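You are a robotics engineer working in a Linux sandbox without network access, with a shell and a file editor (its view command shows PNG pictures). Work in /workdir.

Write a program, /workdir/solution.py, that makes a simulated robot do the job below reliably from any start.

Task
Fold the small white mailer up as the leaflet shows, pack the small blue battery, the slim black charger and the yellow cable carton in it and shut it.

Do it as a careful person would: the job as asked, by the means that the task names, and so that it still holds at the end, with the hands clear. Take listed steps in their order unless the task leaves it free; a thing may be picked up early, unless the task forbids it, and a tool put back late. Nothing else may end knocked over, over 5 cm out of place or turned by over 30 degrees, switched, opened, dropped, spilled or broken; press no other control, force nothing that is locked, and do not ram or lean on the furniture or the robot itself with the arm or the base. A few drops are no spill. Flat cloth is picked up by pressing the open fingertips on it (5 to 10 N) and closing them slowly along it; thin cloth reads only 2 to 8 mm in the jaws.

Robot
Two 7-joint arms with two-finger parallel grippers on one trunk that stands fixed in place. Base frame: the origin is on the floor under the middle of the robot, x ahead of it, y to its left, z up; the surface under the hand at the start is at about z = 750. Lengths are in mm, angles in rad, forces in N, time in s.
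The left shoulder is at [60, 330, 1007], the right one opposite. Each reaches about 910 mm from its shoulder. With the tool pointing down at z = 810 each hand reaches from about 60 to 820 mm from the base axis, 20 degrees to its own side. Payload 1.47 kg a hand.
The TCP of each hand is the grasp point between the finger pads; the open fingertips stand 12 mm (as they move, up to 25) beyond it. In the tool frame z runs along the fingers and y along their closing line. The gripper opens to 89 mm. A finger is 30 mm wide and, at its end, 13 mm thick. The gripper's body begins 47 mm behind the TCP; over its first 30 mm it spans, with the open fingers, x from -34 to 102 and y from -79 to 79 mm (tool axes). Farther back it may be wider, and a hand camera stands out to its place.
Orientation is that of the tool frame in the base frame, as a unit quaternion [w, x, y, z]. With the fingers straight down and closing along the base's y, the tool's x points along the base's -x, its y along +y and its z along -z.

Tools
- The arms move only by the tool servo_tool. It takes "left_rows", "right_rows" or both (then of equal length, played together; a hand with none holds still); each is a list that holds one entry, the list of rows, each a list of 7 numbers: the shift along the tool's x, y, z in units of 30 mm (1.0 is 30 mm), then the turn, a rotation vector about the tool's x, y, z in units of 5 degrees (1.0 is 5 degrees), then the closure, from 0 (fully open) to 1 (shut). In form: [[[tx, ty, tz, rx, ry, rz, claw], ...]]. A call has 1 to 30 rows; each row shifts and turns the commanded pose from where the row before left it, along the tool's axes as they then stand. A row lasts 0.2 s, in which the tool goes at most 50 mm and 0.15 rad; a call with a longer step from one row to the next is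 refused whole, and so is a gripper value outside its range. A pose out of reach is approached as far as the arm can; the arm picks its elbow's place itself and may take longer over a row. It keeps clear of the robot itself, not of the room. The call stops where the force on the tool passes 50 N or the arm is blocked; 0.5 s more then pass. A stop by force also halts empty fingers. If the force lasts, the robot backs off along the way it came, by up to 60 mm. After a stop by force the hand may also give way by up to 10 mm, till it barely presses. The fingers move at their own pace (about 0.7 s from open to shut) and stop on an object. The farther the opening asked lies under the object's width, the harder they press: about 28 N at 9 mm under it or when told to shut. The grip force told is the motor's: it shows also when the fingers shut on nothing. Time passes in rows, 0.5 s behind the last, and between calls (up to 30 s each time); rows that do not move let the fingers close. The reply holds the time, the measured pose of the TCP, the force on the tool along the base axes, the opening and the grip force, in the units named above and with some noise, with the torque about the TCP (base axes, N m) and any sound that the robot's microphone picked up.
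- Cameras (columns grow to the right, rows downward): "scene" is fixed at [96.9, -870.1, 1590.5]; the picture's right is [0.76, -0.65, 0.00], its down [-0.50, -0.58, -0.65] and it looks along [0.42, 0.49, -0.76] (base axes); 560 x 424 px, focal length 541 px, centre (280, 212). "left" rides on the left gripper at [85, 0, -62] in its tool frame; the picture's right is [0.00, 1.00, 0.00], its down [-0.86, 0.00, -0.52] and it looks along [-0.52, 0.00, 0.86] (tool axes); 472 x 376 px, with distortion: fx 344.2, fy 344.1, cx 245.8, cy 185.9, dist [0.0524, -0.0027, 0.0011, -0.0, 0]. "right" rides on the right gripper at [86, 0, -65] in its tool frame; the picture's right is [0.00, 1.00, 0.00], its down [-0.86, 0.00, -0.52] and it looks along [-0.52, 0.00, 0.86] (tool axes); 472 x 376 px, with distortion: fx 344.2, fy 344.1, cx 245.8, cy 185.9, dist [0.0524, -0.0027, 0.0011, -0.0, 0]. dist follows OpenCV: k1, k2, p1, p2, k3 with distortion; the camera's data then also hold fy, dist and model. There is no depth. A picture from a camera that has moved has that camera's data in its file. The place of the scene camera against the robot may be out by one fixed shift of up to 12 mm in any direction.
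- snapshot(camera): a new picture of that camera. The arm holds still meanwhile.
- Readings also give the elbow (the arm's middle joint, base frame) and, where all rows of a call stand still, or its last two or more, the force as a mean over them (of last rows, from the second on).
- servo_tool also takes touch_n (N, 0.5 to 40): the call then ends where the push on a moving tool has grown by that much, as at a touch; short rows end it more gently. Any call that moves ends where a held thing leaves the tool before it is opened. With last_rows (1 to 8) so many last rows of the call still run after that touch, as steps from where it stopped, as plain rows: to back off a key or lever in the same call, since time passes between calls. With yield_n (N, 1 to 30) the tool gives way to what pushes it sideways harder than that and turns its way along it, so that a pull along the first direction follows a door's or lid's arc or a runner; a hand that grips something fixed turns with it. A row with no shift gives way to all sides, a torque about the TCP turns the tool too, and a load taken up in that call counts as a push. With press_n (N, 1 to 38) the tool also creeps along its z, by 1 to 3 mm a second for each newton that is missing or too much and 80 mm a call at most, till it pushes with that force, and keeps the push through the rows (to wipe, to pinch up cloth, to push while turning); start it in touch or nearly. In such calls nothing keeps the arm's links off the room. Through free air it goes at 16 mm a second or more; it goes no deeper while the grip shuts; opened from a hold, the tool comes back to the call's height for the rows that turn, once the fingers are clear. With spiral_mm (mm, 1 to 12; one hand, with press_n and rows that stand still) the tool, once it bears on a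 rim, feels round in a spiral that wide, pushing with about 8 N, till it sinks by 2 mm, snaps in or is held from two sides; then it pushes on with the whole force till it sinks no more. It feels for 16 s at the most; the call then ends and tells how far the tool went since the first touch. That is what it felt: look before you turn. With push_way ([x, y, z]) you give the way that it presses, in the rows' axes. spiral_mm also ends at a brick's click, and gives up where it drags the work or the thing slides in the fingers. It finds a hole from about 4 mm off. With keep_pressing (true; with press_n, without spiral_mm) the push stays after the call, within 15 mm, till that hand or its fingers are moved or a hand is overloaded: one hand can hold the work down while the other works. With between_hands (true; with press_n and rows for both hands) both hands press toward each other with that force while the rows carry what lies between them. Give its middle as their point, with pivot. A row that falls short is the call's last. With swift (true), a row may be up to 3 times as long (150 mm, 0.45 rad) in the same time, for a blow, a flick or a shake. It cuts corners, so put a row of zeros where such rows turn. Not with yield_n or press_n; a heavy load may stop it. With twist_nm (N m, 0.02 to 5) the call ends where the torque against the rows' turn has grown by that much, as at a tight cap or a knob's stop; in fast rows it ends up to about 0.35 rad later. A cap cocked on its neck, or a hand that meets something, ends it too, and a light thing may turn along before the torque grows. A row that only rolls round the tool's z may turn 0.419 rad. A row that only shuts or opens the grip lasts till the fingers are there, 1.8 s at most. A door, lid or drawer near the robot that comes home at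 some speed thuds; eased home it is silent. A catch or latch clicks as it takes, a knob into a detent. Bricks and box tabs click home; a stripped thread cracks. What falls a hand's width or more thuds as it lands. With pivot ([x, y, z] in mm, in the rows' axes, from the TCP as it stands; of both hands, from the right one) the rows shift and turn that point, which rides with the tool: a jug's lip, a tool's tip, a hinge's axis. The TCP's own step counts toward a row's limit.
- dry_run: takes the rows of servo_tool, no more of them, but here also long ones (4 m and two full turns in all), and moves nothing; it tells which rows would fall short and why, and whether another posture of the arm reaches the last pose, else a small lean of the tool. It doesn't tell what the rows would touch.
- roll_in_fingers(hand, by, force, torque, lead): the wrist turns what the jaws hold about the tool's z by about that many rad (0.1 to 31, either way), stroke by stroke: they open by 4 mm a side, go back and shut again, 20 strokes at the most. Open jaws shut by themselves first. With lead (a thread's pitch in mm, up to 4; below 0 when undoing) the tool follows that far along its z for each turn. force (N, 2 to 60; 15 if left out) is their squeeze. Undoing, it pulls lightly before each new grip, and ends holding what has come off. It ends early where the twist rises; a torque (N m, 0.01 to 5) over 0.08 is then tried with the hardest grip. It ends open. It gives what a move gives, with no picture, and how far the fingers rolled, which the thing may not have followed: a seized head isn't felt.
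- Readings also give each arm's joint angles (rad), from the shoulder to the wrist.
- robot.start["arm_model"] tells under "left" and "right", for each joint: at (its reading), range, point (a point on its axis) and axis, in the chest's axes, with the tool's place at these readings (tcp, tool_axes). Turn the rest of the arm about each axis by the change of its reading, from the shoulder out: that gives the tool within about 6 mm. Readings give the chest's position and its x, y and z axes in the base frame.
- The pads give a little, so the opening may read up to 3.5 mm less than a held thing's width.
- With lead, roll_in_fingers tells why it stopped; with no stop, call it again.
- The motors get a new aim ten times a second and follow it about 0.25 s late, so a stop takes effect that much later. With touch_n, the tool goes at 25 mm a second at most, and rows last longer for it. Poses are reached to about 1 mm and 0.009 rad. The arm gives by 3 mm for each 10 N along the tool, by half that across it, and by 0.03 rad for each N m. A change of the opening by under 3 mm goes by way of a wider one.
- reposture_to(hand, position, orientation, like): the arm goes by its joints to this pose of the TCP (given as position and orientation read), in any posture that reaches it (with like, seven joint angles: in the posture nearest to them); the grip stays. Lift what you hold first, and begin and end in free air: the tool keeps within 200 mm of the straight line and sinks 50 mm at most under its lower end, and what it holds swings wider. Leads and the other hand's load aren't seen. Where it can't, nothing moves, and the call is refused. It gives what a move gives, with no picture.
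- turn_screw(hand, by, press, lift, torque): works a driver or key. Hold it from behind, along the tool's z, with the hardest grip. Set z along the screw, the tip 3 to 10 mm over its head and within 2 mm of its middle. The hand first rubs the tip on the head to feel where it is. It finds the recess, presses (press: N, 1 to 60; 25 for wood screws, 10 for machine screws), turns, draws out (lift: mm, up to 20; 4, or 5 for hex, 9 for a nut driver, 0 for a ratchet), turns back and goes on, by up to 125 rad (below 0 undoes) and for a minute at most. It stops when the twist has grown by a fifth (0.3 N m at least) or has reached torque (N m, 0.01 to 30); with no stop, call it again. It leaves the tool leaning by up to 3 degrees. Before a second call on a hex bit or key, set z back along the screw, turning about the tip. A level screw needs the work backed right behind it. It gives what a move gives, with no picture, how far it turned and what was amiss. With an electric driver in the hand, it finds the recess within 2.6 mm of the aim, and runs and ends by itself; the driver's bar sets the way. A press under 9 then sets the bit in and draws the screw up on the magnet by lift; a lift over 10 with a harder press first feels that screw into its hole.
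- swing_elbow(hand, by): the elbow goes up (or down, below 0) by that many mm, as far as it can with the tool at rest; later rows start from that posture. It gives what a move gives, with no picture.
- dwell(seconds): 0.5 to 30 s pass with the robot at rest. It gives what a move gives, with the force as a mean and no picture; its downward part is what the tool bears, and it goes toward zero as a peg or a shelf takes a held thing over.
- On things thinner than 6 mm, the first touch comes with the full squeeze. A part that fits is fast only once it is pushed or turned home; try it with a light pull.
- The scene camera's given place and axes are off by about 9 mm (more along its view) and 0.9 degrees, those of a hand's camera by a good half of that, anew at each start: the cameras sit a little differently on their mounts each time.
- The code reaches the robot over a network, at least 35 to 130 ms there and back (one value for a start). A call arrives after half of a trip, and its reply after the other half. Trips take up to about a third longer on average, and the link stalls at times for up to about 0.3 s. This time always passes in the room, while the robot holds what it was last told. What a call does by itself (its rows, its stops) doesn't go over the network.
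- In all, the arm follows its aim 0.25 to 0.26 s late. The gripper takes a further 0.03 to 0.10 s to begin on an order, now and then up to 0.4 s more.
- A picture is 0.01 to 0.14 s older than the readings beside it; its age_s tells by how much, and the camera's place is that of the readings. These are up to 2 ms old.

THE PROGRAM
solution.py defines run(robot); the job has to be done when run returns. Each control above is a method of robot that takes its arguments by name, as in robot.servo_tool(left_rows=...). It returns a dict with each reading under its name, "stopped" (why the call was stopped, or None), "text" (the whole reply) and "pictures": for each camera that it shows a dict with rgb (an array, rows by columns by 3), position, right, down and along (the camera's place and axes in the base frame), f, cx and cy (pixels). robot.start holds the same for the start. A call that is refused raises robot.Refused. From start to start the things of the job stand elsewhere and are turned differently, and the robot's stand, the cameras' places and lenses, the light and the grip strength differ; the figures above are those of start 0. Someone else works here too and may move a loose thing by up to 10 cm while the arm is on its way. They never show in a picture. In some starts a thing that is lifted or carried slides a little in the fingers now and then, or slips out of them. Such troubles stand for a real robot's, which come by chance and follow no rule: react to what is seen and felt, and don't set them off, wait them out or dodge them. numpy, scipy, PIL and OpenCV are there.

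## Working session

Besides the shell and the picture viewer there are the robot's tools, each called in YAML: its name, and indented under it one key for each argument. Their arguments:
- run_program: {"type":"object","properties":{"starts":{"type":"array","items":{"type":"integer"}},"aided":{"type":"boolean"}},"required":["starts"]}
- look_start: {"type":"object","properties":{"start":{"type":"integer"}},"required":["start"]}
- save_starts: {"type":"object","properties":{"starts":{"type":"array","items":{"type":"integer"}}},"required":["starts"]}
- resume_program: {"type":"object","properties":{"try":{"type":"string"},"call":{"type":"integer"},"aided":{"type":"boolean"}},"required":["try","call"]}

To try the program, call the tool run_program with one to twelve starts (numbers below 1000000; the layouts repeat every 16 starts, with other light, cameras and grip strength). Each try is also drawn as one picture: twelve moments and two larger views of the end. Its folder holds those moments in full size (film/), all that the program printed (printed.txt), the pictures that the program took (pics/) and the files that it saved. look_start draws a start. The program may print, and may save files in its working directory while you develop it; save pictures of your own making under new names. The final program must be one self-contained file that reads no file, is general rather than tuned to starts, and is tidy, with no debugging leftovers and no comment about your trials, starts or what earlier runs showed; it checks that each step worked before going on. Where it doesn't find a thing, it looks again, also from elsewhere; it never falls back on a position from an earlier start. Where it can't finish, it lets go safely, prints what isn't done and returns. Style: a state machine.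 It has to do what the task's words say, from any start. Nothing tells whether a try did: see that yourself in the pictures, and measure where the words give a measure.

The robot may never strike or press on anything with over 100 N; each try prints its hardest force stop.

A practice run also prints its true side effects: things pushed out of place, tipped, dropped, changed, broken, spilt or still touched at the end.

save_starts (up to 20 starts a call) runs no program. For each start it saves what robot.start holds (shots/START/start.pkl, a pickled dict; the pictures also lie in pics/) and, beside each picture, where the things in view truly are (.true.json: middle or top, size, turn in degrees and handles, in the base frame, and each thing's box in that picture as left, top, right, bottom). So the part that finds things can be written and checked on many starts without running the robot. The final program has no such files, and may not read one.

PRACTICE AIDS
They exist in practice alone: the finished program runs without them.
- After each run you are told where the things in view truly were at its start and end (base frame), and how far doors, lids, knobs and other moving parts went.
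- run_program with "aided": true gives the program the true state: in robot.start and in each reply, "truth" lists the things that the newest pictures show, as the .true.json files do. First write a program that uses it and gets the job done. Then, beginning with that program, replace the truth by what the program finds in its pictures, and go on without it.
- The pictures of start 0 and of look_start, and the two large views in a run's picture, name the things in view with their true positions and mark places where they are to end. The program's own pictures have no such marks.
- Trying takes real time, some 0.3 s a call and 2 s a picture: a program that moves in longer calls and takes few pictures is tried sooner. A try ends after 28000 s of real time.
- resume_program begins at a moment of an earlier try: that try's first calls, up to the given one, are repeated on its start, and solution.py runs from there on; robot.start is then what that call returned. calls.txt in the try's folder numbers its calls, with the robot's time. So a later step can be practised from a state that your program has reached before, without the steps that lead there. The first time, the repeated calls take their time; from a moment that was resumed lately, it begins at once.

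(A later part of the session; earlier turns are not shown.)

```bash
        self.own(LEFT, *(at(angle, 190) for angle in (108, 98, 88, 78, 70)), at(70, 245), tip_at((100, 70, 250), grip(110)))
        hands.move(RIGHT, hands.unloaded(RIGHT, 10 * Z, rows=2), drawn_back(hands.unloaded(RIGHT, 20 * Z), 100))
        hands.say('rest', bw=80) #D
        self.angles.update({'back': 80., 'left back ear': -15., 'right back ear': -15.})

    # ------------------------------------------------------------ ears, wings and sides

    def swing_in(self, hand, at):
        """Folds an upright panel right round against its wall, from where it springs back to square."""
        self.own(hand, at(0, clear=27))
        self.hands.say('behind') #D
        self.own(hand, *(at(angle) for angle in (*range(0, 160, 12), 160, 165, 170, 174)))
        self.hands.say('round') #D
        self.own(hand, *(at(angle) for angle in (155, 135, 115, 95, 85)), at(85, out=48))
        self.hands.say('rest') #D

    def fold_ears(self, hand):
        self.hold(OTHER[hand], low=hand == LEFT)
        for back, name, R in ((-1, 'front', grip(163, -3, 65)), (1, 'back', grip(170, -10, 69))):
            def at(angle, out=0., clear=0.):
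                radius = np.interp(angle, (50, 90), (38, 33)) if back > 0 else np.interp(angle, (110, 160), (32, 24))
                give = np.interp(angle, (110, 150, 174), (0, 7, 12)) if back > 0 else 0.
                return behind_panel(R, (84.7 + out, back * CREASE + give, 26), -back * angle, back, radius, clear)
            if self.angles[f'{hand} {name} ear'] < 60:
                self.travel({hand: [tip_at((165, -30, 110), R)] * (self.hands.tip(hand)[2] > 100) + [at(0, 34, 30)]})
                self.swing_in(hand, at)
                self.angles[f'{hand} {name} ear'] = 88.
                self.hands.say('ear', **{hand[0] + name[0] + 'e': 88}) #D
                self.follow()

    def raise_side(self, hand):
        """Tips the mailer to get a finger under the side's end, and lifts the side upright."""
        hands, holder, R = self.hands, OTHER[hand], grip(170, -10, 56)

        def at(u, z):
            return mirrored(corner((u, -18, z), R, Z), SIDE[hand])

        def under(angle):
            return at(*(vec(88.2, CARD / 2, 0) + np.interp(angle, (30, 80), (112, 106)) * flat(angle) + CARD / 2 * flat(angle - 90))[:2])

        down = hands.unloaded(holder, rows=4)
        up = turned(down, vec(88 * SIDE[holder], 0, -2), rot(Y, 10 * SIDE[holder]))
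        hands.go({hand: [at(190, 70), at(245, 55), at(245, 30)], holder: [down, moved(up, 0, 0, 1)]})
        hands.say('aloft') #D
        hands.move(hand, at(198, 30))
        hands.go({hand: [under(angle) for angle in (17, 20, 23, 26, 29)], holder: [slow(down, 5)]})
        hands.say('lifted', **{hand[0] + 'ow': 25}) #D
        hands.move(holder, hands.bearing(holder, 14 * Z))
        self.follow()
        hands.move(hand, *(under(angle) for angle in (36, 44, 52, 60, 69, 77, 86, 94)))
        hands.say('raised', **{hand[0] + 'ow': 88}) #D

    def roll_over(self, hand):
        """The inner finger rolls the side over the ears while the outer one catches the outer wall; then they squeeze."""
        def at(u, z, lean, width=0., rows=1, camera=None):
            """The edge of the inner pad is at u and z."""
            R = grip(camera or np.interp(lean, (8, 24), (270, 252)), 0, lean)
            return tip_at(vec(u, -12, z) + R[:, 1] * math.copysign(width / 2, R[0, 1]), R, width, rows)

        self.own(hand, at(97, 99, 30, camera=175), at(99, 99, 12, camera=200), at(97, 99, 12, camera=255))
        self.hands.say('turned') #D
        self.own(hand, at(84, 99, 16), at(72, 96, 21), at(62, 89, 24), *(at(57, 83, 24, width) for width in (0, 12, 25, 38, 48, 48)))
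        self.hands.say('opened', **{hand[0] + 'wt': 60}) #D
        self.own(hand, *(at(*point, 48, 2) for point in ((51, 75, 23), (48, 66.5, 19), (45, 56, 13), (43, 45, 8))))
        self.hands.say('over', **{hand[0] + 'wt': 90, hand[0] + 'iw': 30}) #D
        self.own(hand, *(at(90.5 - width, z, lean, width, 2) for width, z, lean in ((45, 33, 4), (43, 21, 0), (41, 9, 0))))
        self.hands.say('low', **{hand[0] + 'iw': 60}) #D
        self.own(hand, *(at(min(90.5 - width, SIDE_WALL - width / 2), z, 0, width) for width, z in (
            (34, 8), (27, 8), (20, 8), (13, 9), (6, 10), (0, 11), (0, 12), (0, 12), (0, 12))))
        self.hands.say('squeezed', **{hand[0] + 'iw': 90}) #D
        squeezed, (u, v, z) = self.hands.width(hand), self.hands.tip(hand)
        self.own(hand, *(tip_at((abs(u) - max(0, width - 26) / 2, v, z + up), grip(270), width)
                         for width, up in ((14, 1), (26, 1), (30, 1), (30, 1), (30, 30), (30, 72))))
        if not 6.5 < squeezed < 13 and not self.hands.mock:
            raise Trouble('the side wall was not in the fingers')

    def seat_tab(self, hand):
        """Presses on top of the side wall, so that its tab clicks into the floor's slot."""
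        hands, way = self.hands, tip_at((SIDE_WALL, -8, RIM), grip(270))
        self.own(hand, slow(moved(way, 0, 0, 24), 2), slow(moved(way, 0, 0, 4), 2))
        for _ in range(6):
            hands.move(hand, hands.aim(hand, -4 * Z, rows=2))
            hands.say('press') #D
            if hands.mock: break #D
            if hands.force(hand)[2] > 11:
                break
        height = hands.tip(hand)[2]
        hands.move(hand, hands.aim(hand, 70 * Z, rows=3))
        if abs(height - RIM) > 4:
            raise Trouble('the side wall does not stand')

    def fold_side(self, hand):
        hands = self.hands
        self.hold(OTHER[hand], low=True)
        self.check_folded(self.look(hand)[0], f'{hand} front ear', f'{hand} back ear')
        R = grip(170, -10, 69)
        if self.angles['back'] < 83 or hand == LEFT:
            # The side only rolls over a back wall that stands upright; a push on the wing stands it up.
            self.travel({hand: [tip_at((165, 30, 115), R)]})
            self.own(hand, *(tip_at((u, v, 105), R, rows=rows) for u, v, rows in (
                (160, 125, 1), (112, 125, 1), (112, 95, 1), (112, 75, 1), (112, 55, 2), (112, 68, 2), (112, 90, 1), (170, 90, 1))))
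            hands.say('stood', bw=86) #D
            self.angles['back'] = 86.
        hands.heard = ''
        self.raise_side(hand)
        self.roll_over(hand)
        self.seat_tab(hand)
        if 'click' not in hands.heard and not hands.mock:
            raise Trouble('the tab did not click')
        self.angles.update({'front': 86., f'{hand} outer': 90., f'{hand} top': 90., f'{hand} inner': 90.})

    def fold_wing(self, hand):
        R = grip(170, -10, 69)

        def at(angle, out=0., clear=0.):
            v = np.interp(angle, (0, 70, 110, 150, 174), (56, 50, 54, 62, 68))
            return behind_panel(R, (77.3 + out, v, 100), -angle, 1, 36, clear)

        self.hold(OTHER[hand], low=False)
        self.travel({hand: [tip_at((170, -10, 125), R), at(0, 50, 28)]})
        self.swing_in(hand, at)
        self.angles[f'{hand} wing'] = 90.
        self.hands.say('wing', **{hand[0] + 'lw': 90}) #D
        self.travel({hand: [tip_at((150, 0, 170), R), viewing((60, 20, 60), grip(175, 0, 35), 290)]})
        self.check_folded(self.look(hand)[0], f'{hand} wing')

    # ------------------------------------------------------------ packing

    def obstacles(self, thing):
        """The mailer, the other things, and whatever may stand beyond the things on the right and at the back."""
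        frame, far = self.hands.frame, 2000.
        return [(frame, (-90, -60, 0), (90, 60, RIM)), (frame, (-132, 45, 0), (132, 90, 160)), (frame, (-78, 45, 0), (78, 95, 222)),
                (BASE, (self.edge + 455, -far, 0), (far, far, 130)), (BASE, (self.edge + 200, -far, 0), (far, self.fence[thing], 270))] \
            + [(place, (-other.width / 2, -other.length / 2, 0), (other.width / 2, other.length / 2, other.height))
               for other, place in self.loose.items() if other is not thing]

    def room(self, hand, thing, place, way):
        """The least margin of a hand that comes straight down to a thing."""
        obstacles, margins = self.obstacles(thing), []
        for up in (0, OVER_LID / 2, OVER_LID):
            p, R = place.world(way.p + up * Z), place.axes @ way.R
            margins.append(clearance(p, R, FULL_OPENING * (1 - way.claw), obstacles))
        if min(margins) > -10:
            margins += [self.ease(hand, place, moved(way, 0, 0, up))[0] for up in (0, OVER_LID)]
        return min(margins)

    def best_grasp(self, hand, thing, place):
        """The margin and the pose of the better grasp across a thing's width."""
        ways = [tip_at((0, 0, thing.height - 10), grip(camera, camera, 10), thing.width + 24) for camera in (90, 270)]
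        return max(((self.room(hand, thing, place, way), way) for way in ways), key=lambda option: option[0])

    def seek_things(self):
        """Finds the things that are not packed yet."""
        x = self.hands.frame.x + 130
        for shift, y, lean in ((0, 170, 0), (-60, 260, 10), (40, 110, 15), (-150, 200, 20)):
            self.hands.travel({hand: [self.hands.aim(hand, max(0., OVER_LID - self.hands.tip(hand)[2]) * Z)] for hand in HANDS})
            views = self.views_from({hand: tip_at((x + shift, -side * y, 300), grip(180 - 15 * side, 0, lean)) for hand, side in SIDE.items()})
            self.loose = {}
            for thing in (BATTERY, CHARGER, CARTON):
                if thing not in self.packed:
                    score, place = max(self.eyes.find_thing([view], thing, (self.edge + 230, view.eye[1]), 300) for view in views)
                    self.hands.saw(thing, score, place) #D
                    if score > 0.5:
                        self.loose[thing] = place
                        self.fence.setdefault(thing, min(place.y - 40, self.hands.frame.y - 250))
            if len(self.loose) + len(self.packed) == 3:
                break
        self.travel({hand: [tip_at((230, -20, OVER_LID), grip(250))] for hand in HANDS})

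    def look_closer(self, hand, thing):
        """Finds a thing anew from just above it."""
        before = self.loose[thing]
        score, place = self.eyes.find_thing([self.eyes.view(hand)], thing, before, 45)
        self.hands.saw(thing, score, place) #D
        place = place._replace(yaw=before.yaw + wrap(2 * (place.yaw - before.yaw)) / 2)
        if score < 0.45 or norm(place.origin - before.origin) > 20 or abs(place.yaw - before.yaw) > 20:
            raise Trouble(f'the {thing.name} is not where it was')
        self.loose[thing] = place
        return place

    def drag_clear(self, hand, thing):
        """Presses on top of a thing that is too far off or hemmed in, and drags it to where it can be grasped."""
        hands, start, goals = self.hands, self.loose[thing], []
        obstacles = self.obstacles(thing)
        for distance, azimuth in itertools.product((45, 85, 125, 165), range(60, 301, 20)):
            path = start.origin + np.linspace(0.25, 1, 4)[:, None] * distance * flat(azimuth)
            gap = min(np.linalg.norm(frame.local(path) - np.clip(frame.local(path), low, high), axis=1).min()
                      for frame, low, high in obstacles)
            goal = Frame(*path[-1, :2], start.yaw)
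            margin = min(gap - thing.length / 2, 15)
            if margin > -10:
                goals.append((min(margin, self.best_grasp(hand, thing, goal)[0]) - distance / 20, goal))
        if not goals:
            raise Trouble(f'the {thing.name} is hemmed in')
        goal = max(goals)[1]
        ways = [corner((0, 0, thing.height), grip(azimuth + flip, azimuth, lean), -Z)
                for azimuth in range(0, 360, 30) for lean, flip in ((15, 0), (25, 0), (35, 180))]
        way = max(ways, key=lambda way: min(self.room(hand, thing, place, way) for place in (start, goal)))
        log('drag', thing.name, np.round(start), np.round(goal), max(goals)[0], [round(self.room(hand, thing, place, way)) for place in (start, goal)]) #D
        hands.travel({hand: [self.within(start, moved(way, 0, 0, up)) for up in (OVER_LID, 110)]})
        self.land(hand, self.within(self.look_closer(hand, thing), way), 8, above=12)
        shift = (goal.origin - self.loose[thing].origin) @ hands.frame.axes
        hands.move(hand, hands.aim(hand, shift), step=8)
        hands.say('dragged', [hand]) #D
        hands.move(hand, hands.aim(hand, 15 * Z, rows=2), hands.aim(hand, OVER_LID * Z))
        self.loose[thing] = goal._replace(yaw=self.loose[thing].yaw)

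    def check_grasp(self, hand, thing):
        if abs(self.hands.width(hand) - thing.width + 1) > 4 and not self.hands.mock:
            raise Trouble(f'the {thing.name} is not in the fingers')

    def pick(self, hand, thing):
        hands = self.hands
        if self.best_grasp(hand, thing, self.loose[thing])[0] < 5:
            self.drag_clear(hand, thing)
        margin, way = self.best_grasp(hand, thing, self.loose[thing])
        log('grasp', thing.name, round(margin), round(heading((self.loose[thing].axes @ way.R)[:, 0]))) #D
        if margin < -5:
            raise Trouble(f'there is no room to grasp the {thing.name}')
        hands.travel({hand: [self.within(self.loose[thing], moved(way, 0, 0, up)) for up in (OVER_LID, 110)]})
        way = self.within(self.look_closer(hand, thing), way)
        hands.move(hand, moved(way, 0, 0, 22))
        if hands.move(hand, way, step=5, touch_n=4):
            raise Trouble(f'the fingers met the top of the {thing.name}')
        shut = tip_at(way.p + way.R[:, 2] * tip_length(way.claw), way.R, thing.width)._replace(claw=1.)
        hands.move(hand, slow(shut, 3), slow(shut, 2))
        hands.say('gripped', [hand]) #D
        self.check_grasp(hand, thing)
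        hands.move(hand, slow(moved(shut, 0, 0, 40), 2), moved(shut, 0, 0, OVER_LID))
        self.check_grasp(hand, thing)

    def look_inside(self, hand):
        """Looks straight down into the mailer."""
        way = viewing((0, 35, 10), grip(270, 90, 20), 360)
        self.hands.travel({hand: [way._replace(claw=self.hands.claw[hand])]})
        return self.look(hand)[0]

    def put(self, hand, thing, u, push):
        """Sets the held thing down in the mailer at `u`, and pushes it on to one side."""
        hands, R = self.hands, grip(270, 270, 10)

        def at(u, z, width, rows=1):
            return tip_at((u, 3, z), R, width, rows)

        def held(z):
            return at(u, z, thing.width)._replace(claw=1.)

        self.look_inside(hand)
        self.check_grasp(hand, thing)
        low = thing.height - 10 + CARD if push else CHARGER.height + CARD + 4.5   # between the others the fingers stay above them
        hands.move(hand, moved(held(OVER_LID), 0, -25, 0), held(130), held(90))
        hands.move(hand, held(low), step=5, touch_n=4)
        hands.say('down', [hand]) #D
        if hands.tip(hand)[2] > low + 4:
            self.set_aside(hand, thing)
            raise Trouble(f'something is in the way of the {thing.name}')
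        ways = [at(u, low, thing.width + 8, 4), at(u, 30, thing.width + 8, 2)]
        if push:
            inner, last = u - push * (thing.width / 2 + 19), push * (71 - thing.width - 13)
            ways += [at(inner, 30, 0, 3), at(inner, 12, 0, 2), at(last, 12, 0, 6), at(last - 6 * push, 14, 0)]
        hands.move(hand, *ways, drawn_back(slow(ways[-1], 2), 90), moved(drawn_back(ways[-1], 90), 0, -10, OVER_LID - 100))

    def set_aside(self, hand, thing):
        """Takes the held thing out of the mailer and lays it on the table beside it."""
        hands = self.hands
        way = tip_at((190 * SIDE[hand], -5, 0), grip(270, 270, 10), thing.width)._replace(claw=1.)
        hands.move(hand, hands.aim(hand, (130 - hands.tip(hand)[2]) * Z), moved(way, 0, 0, 130), moved(way, 0, 0, 35))
        hands.move(hand, moved(way, 0, 0, 4), step=5, touch_n=3)

    def pack(self, thing, u, push):
        self.release()
        if thing not in self.loose:
            self.seek_things()
        if thing not in self.loose:
            raise Trouble(f'the {thing.name} is not to be seen')
        hand = LEFT if self.loose[thing].y > self.hands.frame.y else RIGHT
        self.travel({OTHER[hand]: [tip_at((230, -20, OVER_LID), grip(250))]})
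        self.pick(hand, thing)
        if not push:
            u = sum(place.x - math.copysign(other.width / 2, place.x) for other, place in self.packed.items()) / 2
        self.put(hand, thing, u, push)
        frame = self.hands.frame
        score, place = self.eyes.find_thing(self.look_inside(hand), thing, frame, 70, packed=True)
        self.hands.saw(thing, score, place) #D
        del self.loose[thing]
        if score < 0.45:
            raise Trouble(f'the {thing.name} is not in the mailer')
        self.packed[thing] = Frame(*self.hands.frame.local(place.origin)[:2], wrap(2 * (place.yaw - self.hands.frame.yaw)) / 2)
        log('packed', np.round(self.packed[thing])) #D

    # ------------------------------------------------------------ the lid

    def lean_on_wall(self):
        """The right hand holds the mailer down by the top of its side wall, clear of the lid."""
        if self.hands.force(RIGHT)[2] > 10:
            return
        self.hold(LEFT, low=False)
        way = corner((85.5, 0, RIM), grip(175, -5, 82), -Z)
        self.travel({RIGHT: [moved(way, 50, 0, 70)]})
        self.own(RIGHT, moved(way, 30, 0, 22), moved(way, 0, 0, 10), slow(way, 2))
        self.hands.press(RIGHT, 22)
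        self.hands.say('leaning') #D
        if abs(self.hands.tip(RIGHT)[2] - RIM - TIP[0]) > 5 and not self.hands.mock:
            raise Trouble('the side wall is not under the fingers')
        self.release()

    def fold_flap(self):
        """The left hand pinches the flap from its side and rolls it over."""
        def at(flap, width=0., u=46):
            return tip_at(on_lid(0, flap, 33) + vec(u, 1, 0), rot(X, flap) @ grip(0, 0, 90), width)

        self.lean_on_wall()
        self.travel({LEFT: [tip_at((150, -30, 170), grip(180, 0, 30)), tip_at((190, 20, 200), grip(90, 0, 45)), at(0, 50, 150), at(0, 50, 100)]})
        self.own(LEFT, at(0, 50), *(at(0, width) for width in (30, 15, 0, 0, 0)))
        self.hands.say('pinched') #D
        if not 1.2 < self.hands.width(LEFT) < 6 and not self.hands.mock:
            raise Trouble('the flap is not in the fingers')
        self.own(LEFT, *(at(flap) for flap in np.linspace(7, 92, 12)))
        self.hands.say('flap', tf=90) #D
        self.own(LEFT, *(at(flap) for flap in np.linspace(85, 48, 6)), at(48, 12), at(48, 24), at(48, 24), at(48, 24, 110))
        self.hands.say('let go', tf=45) #D
        self.angles['flap'] = 45.

    def shut_lid(self):
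        """Open fingers astride the crease fold the flap under and steer it in behind the front wall; then they press."""
        hands = self.hands

        def astride(lid, flap):
            front, rear = on_lid(lid, flap, 35, CARD / 2), on_lid(lid, flap, -34, 3.5)
            tilt, width = rot(X, max(-30., heading((rear - front)[1:]))), min(56., norm(rear - front))
            return tip_at(front + tilt @ Y * width / 2 - 6 * X, tilt @ grip(180), width, 2)

        def on_top(lid, tilt, width=0., back=34., rows=2):
            """The rear finger is on the lid."""
            return tip_at(on_lid(lid, 0, -back, CARD / 2) - rot(X, tilt) @ Y * width / 2 - 6 * X, rot(X, tilt) @ grip(180), width, rows)

        self.lean_on_wall()
        first = slow(astride(0, 46), 1)
        self.travel({LEFT: [moved(first, 130, 0, 45), moved(first, 0, 0, 45), moved(first, 0, 0, 12)]})
        hands.say('above') #D
        self.own(LEFT, *(astride(*angles) for angles in ((2, 50), (8, 60), (13, 75), (16, 90), (20, 104), (30, 109))))
        hands.say('under', l=25, tf=110) #D
        self.own(LEFT, *(astride(*angles) for angles in ((42, 110), (52, 110), (57, 110), (61, 110), (66, 108))))
        hands.say('steered', l=64) #D
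        self.own(LEFT, on_top(69, 15, 48), on_top(72, 0, 52), on_top(73, -20, 50), *(on_top(73, -22, width, rows=1) for width in (35, 18, 0, 0)))
        hands.say('on top', l=72, tf=100) #D
        for lid in (78, 84, 88, 92, 95, 98, 101):
            self.own(LEFT, on_top(lid, min(0, lid - 92), back=26))
            hands.say(f'lid {lid}', l=min(lid, 90), tf=90) #D
            if hands.force(LEFT)[2] > 12:
                break
        height = hands.tip(LEFT)[2]
        hands.move(LEFT, hands.aim(LEFT, 12 * Z, rows=4), hands.aim(LEFT, 70 * Z, rows=3))
        hands.move(RIGHT, hands.aim(RIGHT, 25 * Z, rows=3), hands.aim(RIGHT, (60, 0, 70), rows=2))
        hands.say('free') #D
        if height > RIM + 4:
            raise Trouble('the lid does not go down')
        self.angles.update(back=90., lid=90., flap=90.)
        self.travel({LEFT: [viewing((0, 0, RIM), grip(175, 0, 25), 300)], RIGHT: [tip_at((220, 0, 180), grip(175, 0, 30))]})
        self.look(LEFT)
        hands.say('end') #D
        if self.angles['back'] + self.angles['lid'] < 172:
            raise Trouble('the lid has sprung open')


STEPS = (
    ('find the mailer', Job.survey),
    ('fold the front wall', Job.fold_front_wall),
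    ('break the back crease', Job.break_back_crease),
    ('carry the blank', Job.carry),
    ('fold the back wall', Job.fold_back_wall),
    ('fold the right ears', Job.fold_ears, RIGHT),
    ('fold the left ears', Job.fold_ears, LEFT),
    ('fold the left side', Job.fold_side, LEFT),
    ('fold the right side', Job.fold_side, RIGHT),
    ('pack the charger', Job.pack, CHARGER, -17., -1),
    ('pack the cable carton', Job.pack, CARTON, 15., 1),
    ('pack the battery', Job.pack, BATTERY, 0., 0),
    ('fold the left wing', Job.fold_wing, LEFT),
    ('fold the right wing', Job.fold_wing, RIGHT),
    ('fold the flap', Job.fold_flap),
    ('shut the lid', Job.shut_lid))
TRIES = 3


def run(robot):
    job, names = Job(robot), [step[0] for step in STEPS]
    state, failures = 0, dict.fromkeys(names, 0)
    while state < len(STEPS):
        name, step, *arguments = STEPS[state]
        log('==', name, 'cpu %.0f' % time.process_time()) #D
        if name == STOP: return #D
        try:
            if job.lost:
                job.survey()
            step(job, *arguments)
            state += 1
        except (Trouble, robot.Refused) as trouble:
            print(f'Trouble in "{name}": {trouble}')
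            log('TROUBLE', trouble); job.hands.say('trouble') #D
            failures[name] += 1
            job.loose = {}
            try:
                job.withdraw()
            except (Trouble, robot.Refused):
                failures[name] = TRIES
            if failures[name] >= TRIES:
                print('Not done: ' + ', '.join(names[state:]))
                return
            state = names.index(getattr(trouble, 'back_to', None) or name)
    print('The mailer is folded, packed and shut.')
E
python3 - <<'E'
p='/workdir/dev/b_eyes.py'; s=open(p).read()
old=s[s.index("    def find_mailer("):s.index("    @staticmethod\n    def table_edge")]
new='''    def find_mailer(self, views, angles, near=None):
        """Like `fit`, after a search around `near` or all over the table."""
        def images(view):
            return view.card - 2 * view.table, view.table - 0.2 * view.card

        outlines = [outline for outline, _ in folded(angles).values()]
        yaws = near.yaw + np.arange(-48, 49, 4) if near else np.arange(0, 360, 6)
        place = search(views, images, outlines, near or (500, 30), 150 if near else 340, yaws, 8., 24)[1]
        place = search(views, images, outlines, place, 30, place.yaw + np.arange(-6, 7, 2), 3., 15)[1]
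        return self.fit(views, place, angles)

    @staticmethod
    def stands_out(view, frame, angles, name):
        """The share of card in the place that a panel would take up if it were not folded."""
        folded_away = view.mask(frame.world(outline) for outline, _ in folded(angles).values())
        place = view.mask([frame.world(folded({**angles, name: 0.})[name][0])]) > cv2.dilate(folded_away, np.ones((9, 9)))
        log('   stands out', name, place.sum(), view.card[place].sum().round(), view.table[place].sum().round()) #D
        return view.card[place].sum() / (view.card[place].sum() + view.table[place].sum() + 60)

'''
s=s.replace(old,new)
open(p,'w').write(s)
p='/workdir/dev/a_base.py'; s=open(p).read()
s=s.replace('''    def measured(self, hand):''','''    def seen(self, place, angles, share, before): #D
        t = self.truth.get('small white mailer'); d = lambda a, b: '(%.1f %.1f %.1f)' % (*a.local(b.origin)[:2], wrap(b.yaw - a.yaw)) #D
        log(f'   [{self.calls}] look share {share:.2f} moved', d(before, place), 'at', np.round(place).tolist(), {k: round(angles[k]) for k in Eyes.SHAKY if k in angles}, 'err ' + d(Frame(*t['centre'][:2], t['yaw']), place) if t else '') #D
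    def saw(self, thing, score, place): #D
        t = self.truth.get(thing.name) #D
        log(f'   [{self.calls}] saw {thing.name} {score:.2f}', np.round(place).tolist(), 'err %.0f %.0f %.0f' % (place.x - t['centre'][0], place.y - t['centre'][1], wrap(2 * (place.yaw - t['yaw'])) / 2) if t else '') #D
    def measured(self, hand):''')
s=s.replace("def log(*a):","STOP = None #D\ndef log(*a):")
open(p,'w').write(s)
E
cat > dev/mock.py <<'E'
"""kinematic replay of solution.py with perfect sight. usage: mock.py start [first call] [last call] ['[calls]' az el]"""
import sys,os,pickle,importlib.util,glob,json; sys.path.insert(0,'/workdir/dev')
import numpy as np, geo
from geo import *
os.makedirs('/tmp/mock',exist_ok=True); os.chdir('/tmp/mock')
sp=importlib.util.spec_from_file_location('sol','/workdir/solution.py'); sol=importlib.util.module_from_spec(sp); sp.loader.exec_module(sol)
HS=('left','right')
EDGE=[280,382,280,284,280,325,390,210,335,375,305,375,300,265,265,280]
LEAF=[(530,-375),(625,-395),(520,-335),(500,-405),(495,-255),(555,-355),(600,-285),(425,-235),(545,-420),(600,-245),(510,-320),(610,-440),(540,-255),(505,-400),(505,-440),(500,-410)]
class Fake:
    class Refused(Exception): pass
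    def __init__(s,n):
        s.start=pickle.load(open(f'/workdir/shots/{n}/start.pkl','rb')); s.rec=[]; s.t=0; s.n=n; s.T={}; s.swings=0
        for f in glob.glob(f'/workdir/shots/{n}/pics/*.true.json'):
            t=json.load(open(f)); s.T.update({x['name']:x for x in (t if isinstance(t,list) else t['things'])})
        s.P={h:(V(*s.start[h+'_position']),Rot.from_quat(np.roll(s.start[h+'_orientation'],-1)).as_matrix(),0.) for h in HS}
        s.q={h:np.array(s.start[h+'_joint angles']) for h in HS}; s.arm={h:sol.Arm(s.start['arm_model'][h],s.start['chest position']) for h in HS}
    def reply(s,**kw):
        r=dict(text='',stopped=None,clock=round(s.t,1),pictures={})
        for h in HS:
            p,R,c=s.P[h]; r.update({h+'_position':p,h+'_orientation':np.roll(Rot.from_matrix(R).as_quat(),1),h+'_width':max(2.8,88.9*(1-c)),h+'_ft_force':[0,0,0],h+'_torque':[0,0,0],h+'_gripper_force':0,h+'_joint angles':s.q[h],h+'_elbow':s.arm[h].elbow(s.q[h])})
        return {**r,**kw}
    def swing_elbow(s,hand,by):
        s.t+=1.3; s.swings+=1; s.q[hand]=s.arm[hand].raised(s.q[hand]); return s.reply()
    def servo_tool(s,left_rows=None,right_rows=None,**kw):
        b=sol.BOT; rows=dict(left=left_rows,right=right_rows); n=len((left_rows or right_rows)[0]); seq=[]
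        hit=kw.get('touch_n')==2.5
        if hit: n=max(1,n-4)
        for i in range(n):
            info={}
            for h in HS:
                if not rows[h]: continue
                w=rows[h][0][i]; p,R,c=s.P[h]
                assert 30*np.linalg.norm(w[:3])<=50 and np.radians(5*np.linalg.norm(w[3:6]))<=.15 and 0<=w[6]<=1,('row too long',w)
                s.P[h]=(p+R@V(*w[:3])*30,R@Rot.from_rotvec(np.radians(V(*w[3:6])*5)).as_matrix(),w[6])
                q=s.arm[h].follow(s.q[h],*s.P[h][:2]); e=np.linalg.norm(s.arm[h].forward(q)[0]-s.P[h][0]); s.q[h]=q; info[h]=(q.copy(),e)
            seq.append((dict(s.P),info,dict(s.q)))
        s.t+=.2*len(seq)+.6; fr=b.frame if b.frame!=sol.BASE else s.place('small white mailer')
        s.rec.append(dict(seq=seq,o=fr.origin,F=fr.axes,card=dict(b.card),tag='',t=s.t,fn=next(f.f_code.co_name for f in frames_up() if 'self' in f.f_locals and type(f.f_locals['self']).__name__=='Job' and f.f_code.co_name not in('own','travel'))))
        return s.reply(stopped='touch' if hit else None)
    def place(s,name): t=s.T[name]; return sol.Frame(*t['centre'][:2],t['yaw'])
def frames_up():
    f=sys._getframe()
    while f: yield f; f=f.f_back
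def patch(f):
    E=sol.Eyes; J={}
    init=sol.Job.__init__
    def ji(s,r): init(s,r); J['j']=s
    sol.Job.__init__=ji
    E.view=lambda s,h,reply=None: type('V',(),dict(eye=(0,0,0)))
    E.fit=lambda s,v,fr,a,**k:(fr,a,1.)
    E.find_mailer=lambda s,v,a,near=None:(near or f.place('small white mailer'),a,1.)
    E.table_edge=lambda s,v,y:EDGE[f.n]; E.stands_out=lambda *a:0
    def ft(s,v,t,near,span,packed=False):
        if packed: fr=J['j'].hands.frame; return 1.,sol.Frame(*fr.world(V({'black':-53,'yellow':51,'blue':0}[t.colour],3,0))[:2],fr.yaw)
        return 1.,(near if span<100 else f.place(t.name))
    E.find_thing=ft
def report(f,first=0,last=9999,lim=5,brief=False):
    lx,ly=LEAF[f.n]
    for k,c in enumerate(f.rec):
        if not first<=k+1<=last: continue
        nx=f.rec[min(k+1,len(f.rec)-1)]; hh=999; worst={}; j7={}; err=0; n=len(c['seq']); lim_=set(); ey=0; aa=999; sh=999; leaf=999; j6=9
        for i,(P,info,Q) in enumerate(c['seq']):
            t=(i+1)/n; ang={a:c['card'].get(a,0)*(1-t)+nx['card'].get(a,0)*t for a in {*c['card'],*nx['card']}}
            L={h:(c['F'].T@(P[h][0]-c['o']),c['F'].T@P[h][1],P[h][2]) for h in HS}
            if np.linalg.norm(L['left'][0]-L['right'][0])<300 and (i%2==n%2-1 or i==n-1): hh=min(hh,handhand(L['left'],L['right']))
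            A=[]
            for h in HS:
                pt=f.arm[h].forward(Q[h])[2]; w=P[h][0]-247*P[h][1][:,2]; A.append(np.linspace([pt[3],pt[5]],[pt[5],w],6).reshape(-1,3))
                sh=min(sh,*(np.linalg.norm((w-x)[:2]) for x in sol.SHOULDER.values()))
            aa=min(aa,np.linalg.norm(A[0][:,None]-A[1],axis=2).min())
            for h in info:
                leaf=min(leaf,sol.clearance(*P[h][:2],88.9*(1-P[h][2]),[(sol.BASE,(lx+90*z/265,-2000,0),(lx+180-90*z/265,ly,z+25)) for z in range(0,265,30)]))
                if brief and (i%2 or L[h][0][2]>300): continue
                for d,a,g in near(L[h],ang,lim):
                    if (P[h][2]>.99 or brief) and g[:3] in ('pad','bac','hee','lin') and (brief or a in ('fw','base','table','lfe','lbe','rfe','rbe')): continue
                    key=h[0]+':'+a+'/'+g.rstrip('0123456789+-'); worst[key]=min(worst.get(key,99),d)
            for h,(q,e) in info.items():
                j7[h[0]]=max(j7.get(h[0],0),round(np.degrees(q[6])),key=abs); err=max(err,e); rg=f.arm[h].m['range'] if hasattr(f.arm[h],'m') else f.arm[h].model['range']; lim_.update({h[0]+str(i+1) for i in range(6) if not rg[i,0]+.1<q[i]<rg[i,1]-.1}); ey=max(ey,f.arm[h].elbow(q)[1]); j6=min(j6,q[5])
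        o=[x for x in ['hh%.0f'%hh if hh<(15 if brief else 50) else '',*['%sj7=%d'%x for x in j7.items() if abs(x[1])>170],'REACH%.0f'%err if err>2 else '','LIM%s'%lim_ if lim_ else '','EY%.0f'%ey if ey>420 else '','AA%.0f'%aa if aa<125 else '','SH%.0f'%sh if sh<190 else '','LEAF%.0f'%leaf if leaf<15 else '','j6=%.2f'%j6 if j6<.1 else '',*['%s%.0f'%x for x in sorted(worst.items(),key=lambda x:x[1])[:4]]] if x]
        if o or not brief: print(k+1,c['fn'],c['tag'],'t%.0f'%c['t'],*o)
def pics(f,calls,az=-60,el=25):
    ims=[]
    for k in calls:
        c=f.rec[k-1]; P=c['seq'][-1][0]; nx=f.rec[min(k,len(f.rec)-1)]
        ims.append(draw(nx['card'],[(c['F'].T@(P[h][0]-c['o']),c['F'].T@P[h][1],P[h][2]) for h in HS],az,el)); cv2.putText(ims[-1],str(k),(5,20),0,.7,(255,255,0),2)
    save('a',ims,min(4,len(ims)))
if __name__=='__main__':
    a=sys.argv; f=Fake(int(a[1])); patch(f); sol.run(f); print('calls',len(f.rec),'t %.0f'%f.t,'swings',f.swings)
    if len(a)>4: pics(f,eval(a[4]),*map(float,a[5:]))
    elif len(a)>2: report(f,int(a[2]),int(a[3]))
    else: report(f,brief=True)
E
dev/build.sh a_base.py b_eyes.py c_job.py; time python3 dev/mock.py 8; grep -E "plan|drag|grasp|TROUBLE" /tmp/mock/log.txt
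```

```text
plan (46.0, Plan(worker='right', side=1, azimuth=110, camera=90, pinch=180))
plan (46.0, Plan(worker='right', side=1, azimuth=110, camera=90, pinch=180))Traceback (most recent call last):
  File "/workdir/dev/mock.py", line 89, in <module>
    a=sys.argv; f=Fake(int(a[1])); patch(f); sol.run(f); print('calls',len(f.rec),'t %.0f'%f.t,'swings',f.swings)
                                             ~~~~~~~^^^
  File "/workdir/solution.py", line 1559, in run
    step(job, *arguments)
    ~~~~^^^^^^^^^^^^^^^^^
  File "/workdir/solution.py", line 1188, in fold_ears
    self.travel({hand: [tip_at((165, -30, 110), R)] * (self.hands.tip(hand)[2] > 100) + [at(0, 34, 30)]})
                       ~~~~~~~~~~~~~~~~~~~~~~~~~~~~~^~~~~~~~~~~~~~~~~~~~~~~~~~~~~~~~~
TypeError: can't multiply sequence by non-int of type 'numpy.bool'

real	0m7.067s
user	0m6.733s
sys	0m0.201s
```

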